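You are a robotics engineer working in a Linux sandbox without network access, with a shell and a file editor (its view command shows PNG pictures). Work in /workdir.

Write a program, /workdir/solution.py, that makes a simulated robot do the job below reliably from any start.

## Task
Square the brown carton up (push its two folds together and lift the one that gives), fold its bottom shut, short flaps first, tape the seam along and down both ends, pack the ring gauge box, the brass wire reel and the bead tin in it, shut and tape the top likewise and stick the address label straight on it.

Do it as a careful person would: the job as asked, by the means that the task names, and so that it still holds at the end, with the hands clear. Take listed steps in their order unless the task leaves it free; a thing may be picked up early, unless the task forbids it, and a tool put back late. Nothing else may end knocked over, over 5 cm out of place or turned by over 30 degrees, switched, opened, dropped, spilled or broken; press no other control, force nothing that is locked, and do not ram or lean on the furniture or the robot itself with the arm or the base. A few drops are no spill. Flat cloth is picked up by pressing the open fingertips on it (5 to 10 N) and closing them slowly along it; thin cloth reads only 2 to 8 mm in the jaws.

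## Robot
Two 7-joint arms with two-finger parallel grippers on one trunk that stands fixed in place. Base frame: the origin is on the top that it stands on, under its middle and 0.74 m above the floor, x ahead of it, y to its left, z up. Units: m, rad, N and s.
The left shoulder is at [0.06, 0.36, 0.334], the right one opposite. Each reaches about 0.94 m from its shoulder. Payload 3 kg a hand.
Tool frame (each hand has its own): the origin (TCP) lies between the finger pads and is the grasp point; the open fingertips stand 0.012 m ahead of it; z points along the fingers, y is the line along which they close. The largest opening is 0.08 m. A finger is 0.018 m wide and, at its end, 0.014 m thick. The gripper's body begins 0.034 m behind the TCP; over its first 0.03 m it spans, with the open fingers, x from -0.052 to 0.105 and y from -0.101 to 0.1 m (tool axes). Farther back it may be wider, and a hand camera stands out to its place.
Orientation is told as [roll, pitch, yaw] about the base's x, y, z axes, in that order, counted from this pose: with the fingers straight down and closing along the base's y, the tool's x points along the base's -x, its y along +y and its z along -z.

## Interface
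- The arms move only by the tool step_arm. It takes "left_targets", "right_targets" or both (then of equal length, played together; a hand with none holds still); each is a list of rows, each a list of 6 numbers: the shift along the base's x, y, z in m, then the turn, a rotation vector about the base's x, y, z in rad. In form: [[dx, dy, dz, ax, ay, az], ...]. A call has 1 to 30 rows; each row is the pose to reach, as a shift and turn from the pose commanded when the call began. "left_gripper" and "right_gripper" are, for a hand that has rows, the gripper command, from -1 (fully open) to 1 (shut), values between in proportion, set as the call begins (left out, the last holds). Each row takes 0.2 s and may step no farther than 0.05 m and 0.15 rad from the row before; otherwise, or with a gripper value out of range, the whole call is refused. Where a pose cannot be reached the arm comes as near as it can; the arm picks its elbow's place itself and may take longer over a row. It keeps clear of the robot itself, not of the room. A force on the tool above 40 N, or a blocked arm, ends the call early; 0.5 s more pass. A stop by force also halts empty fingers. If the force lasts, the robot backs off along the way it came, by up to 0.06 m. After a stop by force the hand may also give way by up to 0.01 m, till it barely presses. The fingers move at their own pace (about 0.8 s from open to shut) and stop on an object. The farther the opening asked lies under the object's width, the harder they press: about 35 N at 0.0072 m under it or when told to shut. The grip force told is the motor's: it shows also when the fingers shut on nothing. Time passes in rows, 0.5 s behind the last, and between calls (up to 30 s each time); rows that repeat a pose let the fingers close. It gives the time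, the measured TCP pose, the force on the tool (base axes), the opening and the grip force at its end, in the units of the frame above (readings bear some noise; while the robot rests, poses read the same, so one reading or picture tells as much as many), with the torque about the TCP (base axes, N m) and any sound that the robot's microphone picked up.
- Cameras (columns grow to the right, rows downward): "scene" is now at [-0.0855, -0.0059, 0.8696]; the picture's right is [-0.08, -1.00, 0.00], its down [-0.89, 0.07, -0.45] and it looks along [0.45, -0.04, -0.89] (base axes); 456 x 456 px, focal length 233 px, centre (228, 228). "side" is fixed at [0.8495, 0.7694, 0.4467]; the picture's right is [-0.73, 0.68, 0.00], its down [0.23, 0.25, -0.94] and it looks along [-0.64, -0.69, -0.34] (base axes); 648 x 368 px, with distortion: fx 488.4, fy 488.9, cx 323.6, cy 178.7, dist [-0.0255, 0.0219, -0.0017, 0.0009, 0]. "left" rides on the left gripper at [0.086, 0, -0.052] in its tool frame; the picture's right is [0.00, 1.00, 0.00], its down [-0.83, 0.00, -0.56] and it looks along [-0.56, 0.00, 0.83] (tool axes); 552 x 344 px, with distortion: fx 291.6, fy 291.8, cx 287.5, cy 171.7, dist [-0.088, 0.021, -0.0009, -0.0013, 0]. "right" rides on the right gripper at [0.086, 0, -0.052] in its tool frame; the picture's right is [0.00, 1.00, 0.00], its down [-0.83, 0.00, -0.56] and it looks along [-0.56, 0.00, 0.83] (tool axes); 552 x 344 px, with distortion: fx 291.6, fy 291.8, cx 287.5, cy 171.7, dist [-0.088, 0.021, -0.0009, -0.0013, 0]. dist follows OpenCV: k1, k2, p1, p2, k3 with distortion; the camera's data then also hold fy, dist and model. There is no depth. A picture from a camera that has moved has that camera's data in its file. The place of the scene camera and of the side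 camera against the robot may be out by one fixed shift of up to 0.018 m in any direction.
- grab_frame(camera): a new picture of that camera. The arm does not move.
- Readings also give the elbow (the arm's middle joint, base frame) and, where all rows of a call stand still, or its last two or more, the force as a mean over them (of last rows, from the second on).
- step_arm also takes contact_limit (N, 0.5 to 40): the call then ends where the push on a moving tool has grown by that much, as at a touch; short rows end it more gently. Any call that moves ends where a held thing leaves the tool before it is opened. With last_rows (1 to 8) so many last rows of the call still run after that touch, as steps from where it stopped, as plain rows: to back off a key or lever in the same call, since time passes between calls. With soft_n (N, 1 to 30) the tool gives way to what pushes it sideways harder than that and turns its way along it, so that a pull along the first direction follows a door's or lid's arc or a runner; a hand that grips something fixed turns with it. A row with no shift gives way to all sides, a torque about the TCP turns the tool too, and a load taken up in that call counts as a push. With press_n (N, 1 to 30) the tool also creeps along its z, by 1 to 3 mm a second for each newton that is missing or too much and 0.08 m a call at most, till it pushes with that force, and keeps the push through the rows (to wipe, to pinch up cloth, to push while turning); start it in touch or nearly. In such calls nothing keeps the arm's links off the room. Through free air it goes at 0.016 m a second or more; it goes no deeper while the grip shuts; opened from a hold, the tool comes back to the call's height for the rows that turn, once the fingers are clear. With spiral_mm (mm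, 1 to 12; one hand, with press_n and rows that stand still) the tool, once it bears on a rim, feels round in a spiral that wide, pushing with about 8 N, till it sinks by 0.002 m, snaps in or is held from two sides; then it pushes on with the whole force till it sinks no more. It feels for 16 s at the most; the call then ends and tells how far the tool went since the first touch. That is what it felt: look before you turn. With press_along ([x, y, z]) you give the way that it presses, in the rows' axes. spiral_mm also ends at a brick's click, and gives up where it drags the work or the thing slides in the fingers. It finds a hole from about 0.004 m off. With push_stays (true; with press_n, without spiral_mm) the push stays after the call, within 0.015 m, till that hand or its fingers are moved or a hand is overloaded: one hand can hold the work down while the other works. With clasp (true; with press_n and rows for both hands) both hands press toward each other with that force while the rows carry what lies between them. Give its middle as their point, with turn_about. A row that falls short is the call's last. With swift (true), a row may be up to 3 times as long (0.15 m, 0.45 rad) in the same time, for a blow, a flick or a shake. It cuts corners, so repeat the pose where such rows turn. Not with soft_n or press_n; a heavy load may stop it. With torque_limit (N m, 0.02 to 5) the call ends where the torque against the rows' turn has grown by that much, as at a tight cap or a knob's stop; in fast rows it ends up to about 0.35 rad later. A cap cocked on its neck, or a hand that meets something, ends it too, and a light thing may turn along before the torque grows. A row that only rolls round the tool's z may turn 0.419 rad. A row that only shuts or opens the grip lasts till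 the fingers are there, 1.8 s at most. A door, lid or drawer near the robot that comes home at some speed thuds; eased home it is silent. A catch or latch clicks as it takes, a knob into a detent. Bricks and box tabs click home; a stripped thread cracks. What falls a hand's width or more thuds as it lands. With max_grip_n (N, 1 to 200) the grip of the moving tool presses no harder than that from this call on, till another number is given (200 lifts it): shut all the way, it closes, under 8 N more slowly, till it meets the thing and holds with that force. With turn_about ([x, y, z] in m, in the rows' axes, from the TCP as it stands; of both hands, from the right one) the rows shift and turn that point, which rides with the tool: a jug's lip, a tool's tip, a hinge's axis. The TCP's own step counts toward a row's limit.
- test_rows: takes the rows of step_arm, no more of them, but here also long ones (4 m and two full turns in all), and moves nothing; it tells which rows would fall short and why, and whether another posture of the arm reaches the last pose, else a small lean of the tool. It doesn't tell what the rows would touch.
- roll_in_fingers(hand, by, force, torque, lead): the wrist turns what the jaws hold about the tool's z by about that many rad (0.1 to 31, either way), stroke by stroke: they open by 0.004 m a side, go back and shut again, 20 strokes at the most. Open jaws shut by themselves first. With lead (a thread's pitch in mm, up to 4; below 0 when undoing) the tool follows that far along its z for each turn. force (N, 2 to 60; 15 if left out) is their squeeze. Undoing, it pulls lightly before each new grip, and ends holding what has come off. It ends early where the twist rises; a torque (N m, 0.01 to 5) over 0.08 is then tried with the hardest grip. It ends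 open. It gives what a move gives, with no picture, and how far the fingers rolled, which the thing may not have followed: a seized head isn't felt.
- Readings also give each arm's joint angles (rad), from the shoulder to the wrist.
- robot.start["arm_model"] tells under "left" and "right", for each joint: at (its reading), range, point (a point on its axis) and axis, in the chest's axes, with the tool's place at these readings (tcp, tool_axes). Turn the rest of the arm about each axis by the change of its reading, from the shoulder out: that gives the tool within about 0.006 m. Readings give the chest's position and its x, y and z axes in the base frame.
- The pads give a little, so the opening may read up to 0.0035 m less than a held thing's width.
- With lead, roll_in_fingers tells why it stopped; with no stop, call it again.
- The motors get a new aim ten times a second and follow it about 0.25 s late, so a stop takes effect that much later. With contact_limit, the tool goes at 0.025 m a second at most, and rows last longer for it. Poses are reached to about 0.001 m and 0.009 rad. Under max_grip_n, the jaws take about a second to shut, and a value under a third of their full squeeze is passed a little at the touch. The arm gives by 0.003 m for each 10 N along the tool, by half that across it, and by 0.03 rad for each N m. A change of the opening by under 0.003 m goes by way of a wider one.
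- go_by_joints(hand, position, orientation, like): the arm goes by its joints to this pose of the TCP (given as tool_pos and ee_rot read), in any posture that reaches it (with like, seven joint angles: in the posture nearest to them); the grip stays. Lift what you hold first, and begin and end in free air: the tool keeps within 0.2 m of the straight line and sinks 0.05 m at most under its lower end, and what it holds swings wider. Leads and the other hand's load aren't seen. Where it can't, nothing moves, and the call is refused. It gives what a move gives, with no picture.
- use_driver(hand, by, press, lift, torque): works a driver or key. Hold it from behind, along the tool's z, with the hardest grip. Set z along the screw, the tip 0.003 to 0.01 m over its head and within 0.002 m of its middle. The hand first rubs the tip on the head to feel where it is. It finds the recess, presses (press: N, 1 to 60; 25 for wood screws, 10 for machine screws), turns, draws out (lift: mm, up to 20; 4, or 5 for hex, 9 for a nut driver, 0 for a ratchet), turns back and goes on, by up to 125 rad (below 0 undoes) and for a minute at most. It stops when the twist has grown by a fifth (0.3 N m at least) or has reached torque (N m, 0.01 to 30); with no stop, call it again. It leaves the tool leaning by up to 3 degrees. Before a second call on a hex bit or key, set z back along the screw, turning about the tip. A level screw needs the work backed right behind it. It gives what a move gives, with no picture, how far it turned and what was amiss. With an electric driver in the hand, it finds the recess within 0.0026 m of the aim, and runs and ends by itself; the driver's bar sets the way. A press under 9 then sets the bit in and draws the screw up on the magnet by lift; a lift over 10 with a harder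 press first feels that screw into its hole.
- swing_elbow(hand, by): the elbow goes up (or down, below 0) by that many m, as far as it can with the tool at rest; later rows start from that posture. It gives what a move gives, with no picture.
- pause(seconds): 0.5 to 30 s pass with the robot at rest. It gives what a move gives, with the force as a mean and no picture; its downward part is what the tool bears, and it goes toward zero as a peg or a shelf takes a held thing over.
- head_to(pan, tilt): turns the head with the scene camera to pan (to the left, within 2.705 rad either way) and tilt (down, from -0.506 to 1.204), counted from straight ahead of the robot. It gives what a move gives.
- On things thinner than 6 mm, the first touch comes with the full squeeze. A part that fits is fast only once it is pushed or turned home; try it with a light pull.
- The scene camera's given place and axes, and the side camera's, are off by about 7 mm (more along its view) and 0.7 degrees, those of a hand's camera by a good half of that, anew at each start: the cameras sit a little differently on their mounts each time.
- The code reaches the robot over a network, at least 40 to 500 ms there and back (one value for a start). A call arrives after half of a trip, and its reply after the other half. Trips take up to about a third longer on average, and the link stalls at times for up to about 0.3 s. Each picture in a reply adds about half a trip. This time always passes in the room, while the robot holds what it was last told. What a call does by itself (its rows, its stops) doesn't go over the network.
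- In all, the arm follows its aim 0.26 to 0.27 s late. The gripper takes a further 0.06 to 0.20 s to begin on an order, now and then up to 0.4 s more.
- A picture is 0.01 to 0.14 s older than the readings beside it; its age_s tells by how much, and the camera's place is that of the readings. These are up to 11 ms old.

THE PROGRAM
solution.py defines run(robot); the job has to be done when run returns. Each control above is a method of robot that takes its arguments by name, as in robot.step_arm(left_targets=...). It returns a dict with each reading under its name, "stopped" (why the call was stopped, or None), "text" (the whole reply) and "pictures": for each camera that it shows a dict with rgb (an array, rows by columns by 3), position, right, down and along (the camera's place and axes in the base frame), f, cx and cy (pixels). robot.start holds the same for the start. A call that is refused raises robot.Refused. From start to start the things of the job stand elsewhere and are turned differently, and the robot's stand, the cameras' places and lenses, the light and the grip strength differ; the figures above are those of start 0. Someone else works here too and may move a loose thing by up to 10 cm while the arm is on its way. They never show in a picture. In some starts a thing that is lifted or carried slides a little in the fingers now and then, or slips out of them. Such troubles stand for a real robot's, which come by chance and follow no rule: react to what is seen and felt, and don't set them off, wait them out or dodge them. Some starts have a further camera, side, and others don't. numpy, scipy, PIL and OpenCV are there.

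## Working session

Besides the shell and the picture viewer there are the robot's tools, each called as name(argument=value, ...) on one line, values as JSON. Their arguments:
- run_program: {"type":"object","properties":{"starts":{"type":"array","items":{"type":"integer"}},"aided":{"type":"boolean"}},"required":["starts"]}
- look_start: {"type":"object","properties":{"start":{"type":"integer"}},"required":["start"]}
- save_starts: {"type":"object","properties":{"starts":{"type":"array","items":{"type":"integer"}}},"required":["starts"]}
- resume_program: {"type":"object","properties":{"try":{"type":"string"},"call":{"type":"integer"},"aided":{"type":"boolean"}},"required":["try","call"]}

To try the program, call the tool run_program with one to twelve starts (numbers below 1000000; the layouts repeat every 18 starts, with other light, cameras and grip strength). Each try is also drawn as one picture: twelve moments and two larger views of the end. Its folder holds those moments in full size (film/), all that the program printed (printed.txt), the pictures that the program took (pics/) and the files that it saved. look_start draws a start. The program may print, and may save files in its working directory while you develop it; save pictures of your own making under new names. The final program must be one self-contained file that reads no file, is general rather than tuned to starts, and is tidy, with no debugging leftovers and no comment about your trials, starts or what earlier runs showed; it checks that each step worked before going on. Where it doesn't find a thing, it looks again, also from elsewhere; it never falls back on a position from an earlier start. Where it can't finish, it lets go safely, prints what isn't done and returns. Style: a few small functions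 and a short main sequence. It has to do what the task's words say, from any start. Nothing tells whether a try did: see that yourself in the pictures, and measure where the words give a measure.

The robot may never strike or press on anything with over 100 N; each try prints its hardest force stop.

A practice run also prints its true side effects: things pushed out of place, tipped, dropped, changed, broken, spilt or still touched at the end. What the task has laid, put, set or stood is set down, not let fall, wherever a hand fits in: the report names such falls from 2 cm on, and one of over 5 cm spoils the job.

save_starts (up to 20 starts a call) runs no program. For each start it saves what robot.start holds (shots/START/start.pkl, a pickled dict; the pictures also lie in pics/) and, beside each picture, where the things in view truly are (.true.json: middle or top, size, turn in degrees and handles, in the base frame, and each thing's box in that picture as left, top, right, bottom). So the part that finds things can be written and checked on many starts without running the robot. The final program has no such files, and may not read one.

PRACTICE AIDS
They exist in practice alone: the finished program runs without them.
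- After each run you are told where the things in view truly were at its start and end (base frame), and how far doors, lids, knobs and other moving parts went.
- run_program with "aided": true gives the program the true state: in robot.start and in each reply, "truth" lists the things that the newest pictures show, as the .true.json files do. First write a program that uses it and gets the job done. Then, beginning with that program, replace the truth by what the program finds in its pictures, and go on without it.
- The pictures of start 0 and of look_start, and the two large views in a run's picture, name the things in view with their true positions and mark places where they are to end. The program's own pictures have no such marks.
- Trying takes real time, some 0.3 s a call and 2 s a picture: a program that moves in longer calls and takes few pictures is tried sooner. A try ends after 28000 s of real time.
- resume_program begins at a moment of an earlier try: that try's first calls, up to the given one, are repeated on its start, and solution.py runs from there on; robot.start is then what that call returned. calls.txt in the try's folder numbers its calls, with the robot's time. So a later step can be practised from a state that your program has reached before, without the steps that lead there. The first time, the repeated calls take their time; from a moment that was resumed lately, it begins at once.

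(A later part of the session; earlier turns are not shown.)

```bash
cd /workdir; ls; ls src dev; wc -l src/*.py
```

```text
dev
pics
runs
shots
solution.py
src
start0
dev:
__pycache__
aid.py
box.py
crop.py
dry.py
drypack.py
fit.py
geo.py
kin.py
lib.py
mk.py
mont.py
pk.py
vis.py

src:
10_core.py
20_sight.py
30_square.py
40_shut.py
50_turn.py
60_pack.py
70_label.py
80_exp.py
90_main.py
  217 src/10_core.py
   10 src/20_sight.py
  103 src/30_square.py
  153 src/40_shut.py
   69 src/50_turn.py
   88 src/60_pack.py
   61 src/70_label.py
   21 src/80_exp.py
    1 src/90_main.py
  723 total
```

```bash
cd /workdir; cat src/10_core.py src/20_sight.py src/30_square.py
```

```text
"""Squares a flat carton up, shuts and tapes its bottom, packs it, shuts and tapes its top and labels it.

Poses are 4 x 4 matrices in the base frame; lengths are in m and angles in degrees.
"""
import cv2
import numpy as np
from scipy.optimize import least_squares
from scipy.spatial.transform import Rotation

LONG, WIDE, WALL, FLAP, CARD = 0.21, 0.15, 0.101, 0.075, 0.004
X, Y, Z = np.eye(3)
DOWN = np.diag([-1.0, 1.0, -1.0, 1.0])
SIDE = {'left': 1, 'right': -1}
SHOULDER = {'left': np.array([0.06, 0.36, 0.334]), 'right': np.array([0.06, -0.36, 0.334])}
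ITEMS = {'ring gauge box': (0.085, 0.045, 0.03), 'bead tin': (0.047, 0.047, 0.028), 'brass wire reel': (0.05, 0.05, 0.026)}
OPEN = 0.08
PARK_JOINTS = [-0.06, -0.38, 0.06, 2.48, 0.02, 1.05, -0.02]


class Trouble(Exception):
    """A step did not work."""


def require(condition, message):
    if not condition:
        raise Trouble(message)


# ---------------------------------------------------------------- geometry

def sin(angle):
    return np.sin(np.radians(angle))


def cos(angle):
    return np.cos(np.radians(angle))


def at(x=0.0, y=0.0, z=0.0):
    pose = np.eye(4)
    pose[:3, 3] = x, y, z
    return pose


def spin(vector):
    """The turn by a rotation vector given in degrees."""
    pose = np.eye(4)
    pose[:3, :3] = Rotation.from_rotvec(np.radians(vector)).as_matrix()
    return pose


def rx(angle):
    return spin(angle * X)


def ry(angle):
    return spin(angle * Y)


def rz(angle):
    return spin(angle * Z)


def inv(pose):
    return np.linalg.inv(pose)


def place(pose):
    return pose[:3, 3]


def heading(pose):
    return np.degrees(np.arctan2(pose[1, 0], pose[0, 0]))


def apart(a, b):
    """Distance and angle between two poses."""
    turn = Rotation.from_matrix(a[:3, :3].T @ b[:3, :3]).magnitude()
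    return np.linalg.norm(place(a) - place(b)), np.degrees(turn)


def tool(x=0.0, y=0.0, z=0.0, roll=0, pitch=0, yaw=0):
    """Fingers down, twisted by yaw, then leaned with the wrist toward +x (pitch) and toward -y (roll)."""
    return at(x, y, z) @ rx(roll) @ ry(pitch) @ rz(yaw) @ DOWN


def raised(pose, height):
    return at(z=height) @ pose


def backed(pose, distance):
    return pose @ at(z=-distance)


def touching(point, normal, turn, opening=0.0):
    """The tool pose, turned as given, whose fingertips touch a plane at that point."""
    side = np.clip(-6 * turn[:3, :3].T @ normal, -1, 1)
    return at(*point) @ turn @ at(-0.009 * side[0], -(0.014 + opening / 2) * side[1], -0.012)


def unwound(hand, pose):
    """Place, lean and twist of a tool pose; the twist is counted within the range of that hand's wrist."""
    axis = np.cross(-Z, pose[:3, 2])
    lean = axis / max(np.linalg.norm(axis), 1e-9) * np.degrees(np.arccos(np.clip(-pose[2, 2], -1, 1)))
    middle = -70 * SIDE[hand]
    twist = (heading(spin(-lean) @ pose @ DOWN) - middle + 180) % 360 - 180 + middle
    return np.r_[place(pose), lean, twist]


def wound(vector):
    return at(*vector[:3]) @ spin(vector[3:6]) @ rz(vector[6]) @ DOWN


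# ---------------------------------------------------------------- the robot

class Rig:
    """The robot, moved by absolute poses."""

    def __init__(self, robot):
        self.robot = robot
        self.state = robot.start

    def call(self, control, **arguments):
        self.state = getattr(self.robot, control)(**arguments)

    def pose(self, hand):
        turn = Rotation.from_euler('xyz', self.state[hand + '_ee_rot']).as_rotvec()
        return at(*self.state[hand + '_tool_pos']) @ spin(np.degrees(turn)) @ DOWN

    def force(self, hand):
        return np.array(self.state[hand + '_contact_force'])

    def opening(self, hand):
        return self.state[hand + '_opening']

    def aim(self, hand):
        """The commanded pose: the measured one without what the arm gives under its load."""
        pose, force = self.pose(hand), self.force(hand)
        give = 0.00015 * (force + pose[:3, 2] * (force @ pose[:3, 2]))
        return at(*-give) @ pose

    def rows(self, paths, step, swing):
        """One call's rows toward the waypoints; those that it reaches are taken off the paths."""
        start = {hand: self.aim(hand) for hand in paths}
        last = {hand: unwound(hand, start[hand]) for hand in paths}
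        rows = {hand: [] for hand in paths}
        count = 0
        while all(paths.values()):
            way = {hand: 0 * last[hand] if path[0] is None else unwound(hand, path[0]) - last[hand]
                   for hand, path in paths.items()}
            parts = 1 + int(max(max(np.linalg.norm(w[:3]) / step, (np.linalg.norm(w[3:6]) + abs(w[6])) / swing)
                                for w in way.values()))
            for _ in range(parts):
                ahead = {hand: wound(last[hand] + way[hand] / parts) for hand in paths}
                if count == 30 or any(apart(ahead[hand], start[hand])[1] > 160 for hand in paths):
                    return rows, last
                count += 1
                for hand in paths:
                    last[hand] = last[hand] + way[hand] / parts
                    turn = Rotation.from_matrix(ahead[hand][:3, :3] @ start[hand][:3, :3].T).as_rotvec()
                    rows[hand].append(np.r_[place(ahead[hand]) - place(start[hand]), turn].tolist())
            for path in paths.values():
                path.pop(0)
        return rows, last

    def move(self, left=None, right=None, grip=None, step=0.04, swing=7.5, **options):
        """Moves the hands through their waypoints (None holds still for a row); False if a touch ended it."""
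        paths = {hand: list(path) for hand, path in (('left', left), ('right', right)) if path is not None}
        longest = max(map(len, paths.values()))
        for path in paths.values():
            path += [None] * (longest - len(path))
        if grip is not None:
            openings = grip if isinstance(grip, dict) else dict.fromkeys(paths, grip)
            options.update({hand + '_gripper': 1 - 2 * opening / OPEN for hand, opening in openings.items()})
        while all(paths.values()):
            rows, ends = self.rows(paths, step, swing)
            self.call('step_arm', **{hand + '_targets': rows[hand] for hand in rows}, **options)
            if self.state['stopped']:
                require('as was asked' in self.state['stopped'], 'a move was ' + self.state['stopped'])
                return False
            for hand in paths:
                distance, angle = apart(self.pose(hand), wound(ends[hand]))
                require('press_n' in options or (distance < 0.012 and angle < 5), f'the {hand} hand fell short')
        return True

    def go(self, hand, *path, **options):
        return self.move(**{hand: path}, **options)

    def grip(self, hand, opening, **options):
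        self.go(hand, *[None] * 5, grip=opening, **options)
        return self.opening(hand)

    def posture(self, hand, pose, joints):
        """Goes to a pose nearby in the arm's posture nearest to these joint angles, in stages if need be."""
        angles = Rotation.from_matrix((pose @ DOWN)[:3, :3]).as_euler('xyz')
        start = np.array(self.state[hand + '_joint angles'])
        for part in (1, 0.3, 0.5, 0.75, 1):
            try:
                self.call('go_by_joints', hand=hand, position=place(pose).tolist(), orientation=angles.tolist(),
                          like=(start + part * (joints - start)).tolist())
            except self.robot.Refused:
                continue
            if part == 1:
                return
        self.go(hand, pose)

    def park(self, *hands):
        poses = {hand: tool(0.48, 0.36 * SIDE[hand], 0.33) for hand in hands}
        self.move(**{hand: [pose] for hand, pose in poses.items()}, grip=OPEN)
        for hand in hands:
            if np.abs(np.subtract(self.state[hand + '_joint angles'], PARK_JOINTS)).max() > 0.25:
                self.posture(hand, poses[hand], PARK_JOINTS)

    def picture(self, camera):
        return self.robot.grab_frame(camera=camera)['pictures'][camera]


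# ---------------------------------------------------------------- sight

CAMERA = at(0.086, 0, -0.052) @ ry(-34.2) @ rz(90)


def viewpoint(target, distance, roll=0, pitch=0, yaw=0):
    """The tool pose whose camera looks at the target from that far, leaned and twisted as in tool()."""
    return tool(*target, roll, pitch, yaw) @ at(z=-distance) @ rz(90) @ inv(CAMERA)


# ---------------------------------------------------------------- squaring up
# The frame of the flat carton lies on its right fold, with x toward the bottom flaps and y toward the left fold.

FLAP_TIP = WALL / 2 + FLAP


def survey(rig):
    rig.move(left=[viewpoint((0.25, 0.3, 0), 0.45, pitch=10)], right=[viewpoint((0.22, -0.1, 0), 0.45, pitch=10)],
             grip=OPEN)
    rig.edge = see_edge(rig)
    rig.spot = at(min(0.31, rig.edge - 0.077), 0.135) @ rz(-12)


def look_at_flat(rig):
    rig.move(left=[viewpoint((0.27, 0.22, 0), 0.4, pitch=10)], right=[viewpoint((0.22, -0.1, 0), 0.45, pitch=10)])
    return see_flat(rig)


def drag_to_edge(rig):
    """Slides the flat carton under two fingertips until its bottom flaps stand over the table's edge."""
    goal = at(max(rig.edge - 0.101, 0.258), 0.035) @ rz(-8)
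    press = tool(0, 0.14, 0.023, yaw=90)
    for _ in range(5):
        flat = look_at_flat(rig)
        distance, angle = apart(flat, goal)
        if distance < 0.008 and angle < 2.5:
            return flat
        rig.move(left=[tool(0.48, 0.4, 0.33)], right=[raised(flat @ press, 0.12), raised(flat @ press, 0.02)], grip=OPEN)
        rig.go('right', flat @ press, step=0.005)
        rig.go('right', *[None] * 6, goal @ press, step=0.012, swing=3, press_n=8)
        rig.go('right', raised(goal @ press, 0.12))
    raise Trouble('the flat carton does not slide to the edge')


def at_left_fold(flat, shear, above=0.002):
    """The left fingers against the left fold of a carton opened by that angle."""
    lever = WIDE if shear < 90 else 0.127
    across = LONG + lever * cos(shear) + CARD * sin(shear) + 0.014
    return flat @ tool(0, across, max(0.0168, WIDE * sin(shear) + above), pitch=27)


def squeeze(rig, flat):
    """Pushes the two folds together and lifts the left one; gives the carton's frame as the fingers felt it."""
    stop = tool(0, -0.009, 0.0143, yaw=90)
    left, right = flat @ at(y=0.012) @ at_left_fold(at(), 0), flat @ at(y=-0.012) @ stop
    rig.move([raised(left, 0.12), raised(left, 0.015)], [raised(right, 0.12), raised(right, 0.015)], grip=0)
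    rig.move([left], [right], step=0.004)
    rig.move([None] * 12, [None], clasp=True, press_n=20)
    felt = place(inv(flat) @ (rig.pose('left') + rig.pose('right') - left - right))[1] / 2
    flat = flat @ at(y=felt)
    for shears, force in ((range(2, 15, 2), 20), (range(14, 27, 2), 10)):
        path = [at_left_fold(flat, shear, 0.011) for shear in shears]
        offset = at(*(place(rig.aim('left')) - place(path[0]))[:2])
        rig.move([offset @ pose for pose in path], [None], clasp=True, press_n=force)
    rig.move([at_left_fold(flat, shear, 0.008) for shear in range(29, 51, 3)] + [None] * 15, [flat @ stop])
    rig.go('left', *[at_left_fold(flat, shear) for shear in range(46, 17, -4)])
    return flat


def flap_grip(flat):
    """The right hand, level, at the free edge of the lower long flap."""
    return flat @ at(FLAP_TIP - 0.005, 0.12, CARD / 2) @ rz(-23) @ tool(pitch=90, yaw=90)


def open_fully(rig, flat):
    """Holds the lower flap and pushes the left fold past square, so that the walls spring back to square."""
    grip = flap_grip(flat)
    rig.go('right', flat @ tool(0, -0.02, 0.08, yaw=90), flat @ tool(0.16, -0.02, 0.15, pitch=30, yaw=90),
           raised(backed(grip, 0.04), 0.12), grip=0.02)
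    rig.posture('right', raised(backed(grip, 0.04), 0.08), [0.6, 1.3, -0.1, 1.0, 1.3, 1.9, -0.8])
    rig.go('right', backed(grip, 0.035), step=0.02)
    rig.go('right', grip, step=0.008)
    require(rig.grip('right', 0) > 0.0003, 'the lower flap is not in the fingers')
    rig.go('left', *[at_left_fold(flat, shear) for shear in range(18, 139, 4)], None)
    rig.call('pause', seconds=15)
    rig.go('left', *[at_left_fold(flat, shear) for shear in range(128, 79, -6)])
    rig.go('left', raised(at(y=0.03) @ rig.pose('left'), 0.05), tool(0.48, 0.4, 0.33))


def stand_up(rig, lying, upright, lift):
    """Turns the carton that the right hand holds by a flap from one pose to the other and sets it down."""
    held = inv(lying) @ rig.pose('right')
    start, end = lying @ held, upright @ held
    path = []
    for part in (0, 0.1, 0.2, 0.35, 0.5, 0.75, 1):
        pose = wound(unwound('right', start) * (1 - part) + unwound('right', end) * part)
        pose[2, 3] = lift(90 * part)
        path.append(pose)
    rig.go('right', *path, raised(end, 0.008), step=0.025, swing=5)
    rig.go('right', raised(end, -0.004), step=0.002, contact_limit=3)


def square_up(rig):
    flat = squeeze(rig, drag_to_edge(rig))
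    open_fully(rig, flat)
    upright = rig.spot @ at(WIDE / 2 + CARD, -LONG / 2, FLAP_TIP + 0.0015) @ ry(-90)
    stand_up(rig, flat, upright, lambda turned: 0.03 + 0.246 * sin(turned))
    rig.grip('right', 0.03)
    rig.go('right', backed(rig.pose('right'), 0.06))
    rig.park('left', 'right')
    rig.box = rig.spot
```

```bash
cd /workdir; cat src/40_shut.py src/50_turn.py
```

```text
# ---------------------------------------------------------------- shutting and taping
# The frame of the standing carton lies on the table under its middle, with x forward and y along the seam.
# The rim is the height of the creases of the upper long flaps.

RIM_UPSIDE_DOWN, RIM_UPRIGHT = FLAP + WALL + 0.001, CARD + WALL
ROLLER = 0.012
ON_GUN = tool(0.202, -0.0255, 0, pitch=25)
GUN_UPRIGHT = ry(-90) @ rx(180)


def look_at_carton(rig, rim, flaps):
    middle = place(rig.box) + Z * (rim - 0.02)
    rig.move([viewpoint(middle, 0.36, roll=-30, pitch=25)], [viewpoint(middle, 0.36, roll=35, pitch=15)], grip=OPEN)
    rig.box = see_standing(rig, rim, flaps)
    return rig.box


def on_flap(outward, hinge, angle, lever, turn, opening=0.0):
    """The fingertips against the outside of a flap that is folded in by that angle."""
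    along, normal = Z * cos(angle) - outward * sin(angle), outward * cos(angle) + Z * sin(angle)
    return touching(hinge + lever * along + CARD * normal, normal, turn, opening)


def fold_short_flaps(rig, box, rim):
    """Bends both short flaps in at once, past level, since they spring back."""
    def path(side):
        hinge, turn = np.array([-0.017, side * LONG / 2, rim - CARD]), tool(roll=-38 * side, pitch=23)
        arc = [on_flap(side * Y, hinge, angle, 0.035, turn) for angle in (*range(0, 126, 5), *[125] * 8, *range(115, 54, -15))]
        way = [at(0.08, 0.04 * side, 0.06) @ arc[0], at(0.06, 0.03 * side) @ arc[0], at(y=0.02 * side) @ arc[0], *arc, at(0.02, 0.02 * side, 0.06) @ arc[-1], at(0.08, 0.03 * side, 0.09) @ arc[-1]]
        return [box @ pose for pose in way]
    rig.move(path(1), path(-1), grip=0)


def fold_long_flaps(rig, box, rim, splay):
    """Folds the long flaps down on the short ones; the right hand stays on the seam and holds both."""
    def front(angle):
        pitch = np.interp(angle, [-70, 0], [70, 32])
        rolled = 0.009 * np.clip(6 * cos(angle + pitch), -1, 1)
        return box @ on_flap(X, np.array([WIDE / 2, 0.045, rim]), angle, 0.055 + rolled, tool(pitch=pitch, yaw=180), 0.05)

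    def back(angle):
        return box @ on_flap(-X, np.array([-WIDE / 2, -0.07, rim]), angle, 0.06, tool(roll=30, yaw=90), 0.016)

    hold = box @ tool(-0.033, 0, rim + 0.008, pitch=-6)
    start = front(-splay - 14)
    rig.move([at(0.1, 0.12, 0.1) @ rig.pose('left'), at(0.06, 0, 0.08) @ start],
             [raised(rig.pose('right'), 0.03), raised(hold, 0.1)], grip={'left': 0.05, 'right': OPEN})
    rig.posture('left', at(0.06, 0, 0.08) @ start, [-0.7, 0.5, 1.2, 1.9, -0.2, 1.8, -2.6])
    rig.move([at(0.06) @ start, start], [raised(hold, 0.04), hold], step=0.012)
    rig.go('left', *[front(angle) for angle in np.arange(45, -splay - 14, -4)[::-1]])
    rig.go('right', raised(hold, 0.04), box @ tool(-0.035, -0.07, rim + 0.1, pitch=-6), step=0.025)
    rig.go('right', raised(back(-22), 0.05), grip=0.016)
    rig.posture('right', raised(back(-22), 0.05), [0.8, -0.6, 0.6, 2.8, 1.0, 0.5, -1.0])
    rig.go('left', *[front(angle) for angle in range(48, 89, 4)])
    rig.go('left', *[None] * 8, press_n=22, press_along=[0, 0, -1], push_stays=True)
    seam = box @ touching((0, -0.07, rim + CARD + 0.002), Z, tool(roll=30, yaw=90))
    rig.go('right', *[back(angle) for angle in range(-22, 87, 4)], seam, step=0.01)
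    rig.go('right', *[None] * 8, press_n=20, press_along=[0, 0, -1], push_stays=True)
    rig.go('left', at(0.03, 0.03, 0.08) @ rig.pose('left'))


def fetch_gun(rig):
    rig.go('left', tool(0.5, 0.4, 0.36, pitch=20, yaw=-90), grip=OPEN)
    rig.park('left')
    rig.go('left', viewpoint((0.22, 0.55, 0), 0.38, pitch=10, roll=-10))
    rig.gun = see_gun(rig)
    grip = rig.gun @ ON_GUN
    rig.go('left', at(0.08, 0, 0.12) @ grip, backed(grip, 0.04))
    rig.go('left', grip, step=0.015)
    require(0.012 < rig.grip('left', 0) < 0.03, 'the tape gun is not in the fingers')
    rig.go('left', raised(grip, 0.05), at(0.08, 0, 0.2) @ grip, tool(0.52, 0.5, 0.36, pitch=25, yaw=-30),
           tool(0.5, 0.45, 0.36, pitch=25, yaw=-170))


def return_gun(rig):
    grip = rig.gun @ ON_GUN
    rig.go('left', tool(0.5, 0.45, 0.36, pitch=25, yaw=-170), tool(0.52, 0.5, 0.36, pitch=25, yaw=-30),
           at(0.08, 0, 0.2) @ grip, raised(grip, 0.05), raised(grip, 0.01))
    rig.go('left', raised(grip, -0.005), step=0.002, contact_limit=4)
    rig.grip('left', OPEN)
    rig.go('left', backed(grip, 0.05), at(0.08, 0, 0.2) @ grip)


def tape_seam(rig, box, rim):
    """Rolls the gun up the left end, along the seam and down the right end, and cuts the tape there."""
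    top = rim + CARD

    def gun(y, z, lean):
        return box @ at(0, y, z) @ rx(lean) @ GUN_UPRIGHT @ ON_GUN

    def roller():
        return place(inv(box) @ rig.aim('left') @ inv(ON_GUN))[1:]

    def roll(points, toward, force=8, **options):
        along = box[:3, :3] @ toward / np.linalg.norm(toward)
        rig.go('left', *[gun(*point) for point in points], step=0.005, swing=2.5, press_n=force, press_along=along.tolist(), **options)

    def line(start, end):
        return np.linspace(start, end, 12)

    rig.go('left', gun(0.2, top + 0.02, 0))
    rig.posture('left', gun(0.2, top + 0.02, 0), [-1.4, 0.7, 1.8, 2.0, -0.2, 2.4, -2.6])
    rig.go('left', gun(0.16, top - 0.06, -20), gun(0.135, top - 0.06, -20))
    require(not rig.go('left', gun(0.108, top - 0.06, -20), step=0.002, contact_limit=3), 'the roller does not meet the carton')
    y, z = roller()
    far = y - ROLLER - LONG - 2 * CARD - 0.002
    roll([(y, z, -20)] * 5 + [(y, top - 0.004, -20)], -Y)
    y, z = roller()
    roll([(y + ROLLER * (cos(a) - 1), top + ROLLER * sin(a) - 0.002, -20) for a in range(0, 91, 10)], -Y - Z)
    y, z = roller()
    roll([(0.05, z, -15)] * 4, -Z, 10, push_stays=True)
    hold_back_flap(rig, box, top)
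    y, z = roller()
    roll(line((y, z, -15), (-0.03, z, 20)), -Z)
    y, z = roller()
    roll(line((y, z, 20), (far, z, 55)), -Z)
    rig.go('left', *[gun(far - 0.014 * sin(a), top + 0.009 * cos(a), 55) for a in range(0, 121, 20)], step=0.004)
    y, z = roller()
    roll([(y, z, 55)] * 5 + [(y, top - 0.068, 55)], Y)
    y, z = roller()
    roll(line((y, z, 55), (y, z, 25)), Y)
    rig.go('left', gun(-0.16, z, 25), step=0.01)
    rig.go('left', gun(-0.17, top + 0.05, 25), at(0.12) @ gun(-0.1, top + 0.06, 10), at(0.1) @ gun(0.2, top + 0.04, 0))


def hold_back_flap(rig, box, top):
    """Takes the right hand off the seam, out of the gun's way, and holds the carton down by its back flap."""
    hold = box @ touching((-0.06, 0, top + 0.004), Z, tool(pitch=-32))
    rig.go('right', at(0, -0.02, 0.04) @ rig.pose('right'), box @ tool(-0.05, -0.09, top + 0.06),
           box @ tool(-0.075, -0.07, top + 0.05, pitch=-32), raised(hold, 0.02), hold, grip=OPEN)
    rig.go('right', *[None] * 10, press_n=20, press_along=[0, 0, -1], push_stays=True)


def shut_and_tape(rig, rim, splay):
    box = look_at_carton(rig, rim, (splay, 0))
    fold_short_flaps(rig, box, rim)
    fold_long_flaps(rig, box, rim, splay)
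    fetch_gun(rig)
    tape_seam(rig, box, rim)
    peek(rig, 'taped')
    rig.go('right', raised(rig.pose('right'), 0.06), box @ tool(-0.02, -0.2, rim + 0.12))
    return_gun(rig)
    rig.park('left', 'right')


def shut_bottom(rig):
    shut_and_tape(rig, RIM_UPSIDE_DOWN, 0)


def shut_top(rig):
    shut_and_tape(rig, RIM_UPRIGHT, 68)


# ---------------------------------------------------------------- turning over

def lay_down(rig, box):
    """Clasps the upside-down carton by its ends and lays it on its back wall; gives its frame as it lies."""
    def hands(frame, half_span):
        return [frame @ at(0.058, side * half_span, 0.126) @ ry(110) @ tool(roll=-20 * side, yaw=-90 * side) for side in (1, -1)]

    def move(frames, half_span, **options):
        return rig.move(*zip(*[hands(frame, half_span) for frame in frames]), **options)

    lying = rig.spot @ at(rig.lying_x, 0, WIDE / 2 + CARD) @ ry(-90) @ at(z=-0.126)
    ahead = box @ at(0.1, 0, 0.04)
    move([box @ at(0.12, 0, 0.14)], 0.17, grip=0.04)
    rig.posture('left', hands(ahead, 0.15)[0], [-0.5, 1.3, 0.7, 1.6, 0.2, 2.3, -0.7])
    rig.posture('right', hands(ahead, 0.15)[1], [0.5, 1.3, 0.0, 1.2, 1.1, 2.5, -0.8])
    move([box @ at(0.06), box], 0.135, step=0.02)
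    move([box], 0.126)
    rig.move([None] * 8, [None], clasp=True, press_n=10)
    half_span = np.linalg.norm(place(rig.aim('left')) - place(rig.aim('right'))) / 2
    turning = [rig.spot @ at(rig.lying_x + 0.03, 0, 0.15) @ ry(-angle) @ at(z=-0.126) for angle in (10, 30, 50, 70, 90)]
    move([raised(box, 0.02), *turning, raised(lying, 0.009)], half_span, clasp=True, press_n=10, step=0.02, swing=5)
    move([raised(lying, 0.001)], half_span, step=0.002)
    move([lying], 0.14)
    move([at(0.08, 0, 0.11) @ lying], 0.16)
    return lying


def raise_up(rig, lying):
    """Takes the lying carton by its upper long flap and stands it on its bottom; the right hand keeps its hold."""
    grip = lying @ at(WIDE / 2 + CARD / 2, -0.05, 0.006) @ ry(90) @ rz(-10) @ tool(pitch=90, yaw=90)
    rig.go('right', raised(backed(grip, 0.05), 0.08), grip=0.03)
    rig.posture('right', raised(backed(grip, 0.05), 0.04), [0.5, 1.0, 0.1, 1.2, 0.9, 2.1, -0.85])
    rig.go('right', backed(grip, 0.04), grip, step=0.015)
    require(rig.grip('right', 0) > 0.0003, 'the upper flap is not in the fingers')
    upright = rig.spot @ at(z=RIM_UPSIDE_DOWN + CARD) @ ry(180)
    stand_up(rig, lying, upright, lambda turned: np.interp(turned, [0, 25, 60, 90], [0.18, 0.255, 0.255, 0.2]))


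def splay_front_flap(rig, box):
    """Bends the front flap far out, so that a hand fits into the carton."""
    def inside(angle):
        pitch = np.interp(angle, [-120, -60, 0], [35, 10, 5])
        along, normal = Z * cos(angle) - X * sin(angle), -X * cos(angle) - Z * sin(angle)
        return box @ touching(np.array([WIDE / 2, 0.045, RIM_UPRIGHT]) + 0.058 * along, normal, tool(pitch=pitch, yaw=180), 0.04)

    rig.go('right', *[None] * 8, press_n=15, press_along=[0, 0, -1], push_stays=True)
    rig.go('left', at(0.08, 0.08, 0.12) @ inside(10), raised(inside(10), 0.05), grip=0.04)
    rig.go('left', *[inside(angle) for angle in range(10, -129, -6)], step=0.012)
    peek(rig, 'splayed')
    rig.call('pause', seconds=8)
    rig.go('left', *[inside(angle) for angle in range(-120, -49, 10)], at(0.04, 0.04, 0.1) @ inside(-50))


def turn_over(rig):
    box = look_at_carton(rig, RIM_UPSIDE_DOWN, (90, 90))
    rig.park('left', 'right')
    rig.lying_x = min(0.27, rig.edge - 0.05) - rig.spot[0, 3]
    lying = lay_down(rig, box)
    peek(rig, 'lying')
    rig.park('left')
    raise_up(rig, lying)
    peek(rig, 'up')
    rig.box = rig.spot
    splay_front_flap(rig, rig.box)
    rig.grip('right', 0.03)
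    rig.go('right', backed(rig.pose('right'), 0.06))
    rig.park('left', 'right')
```

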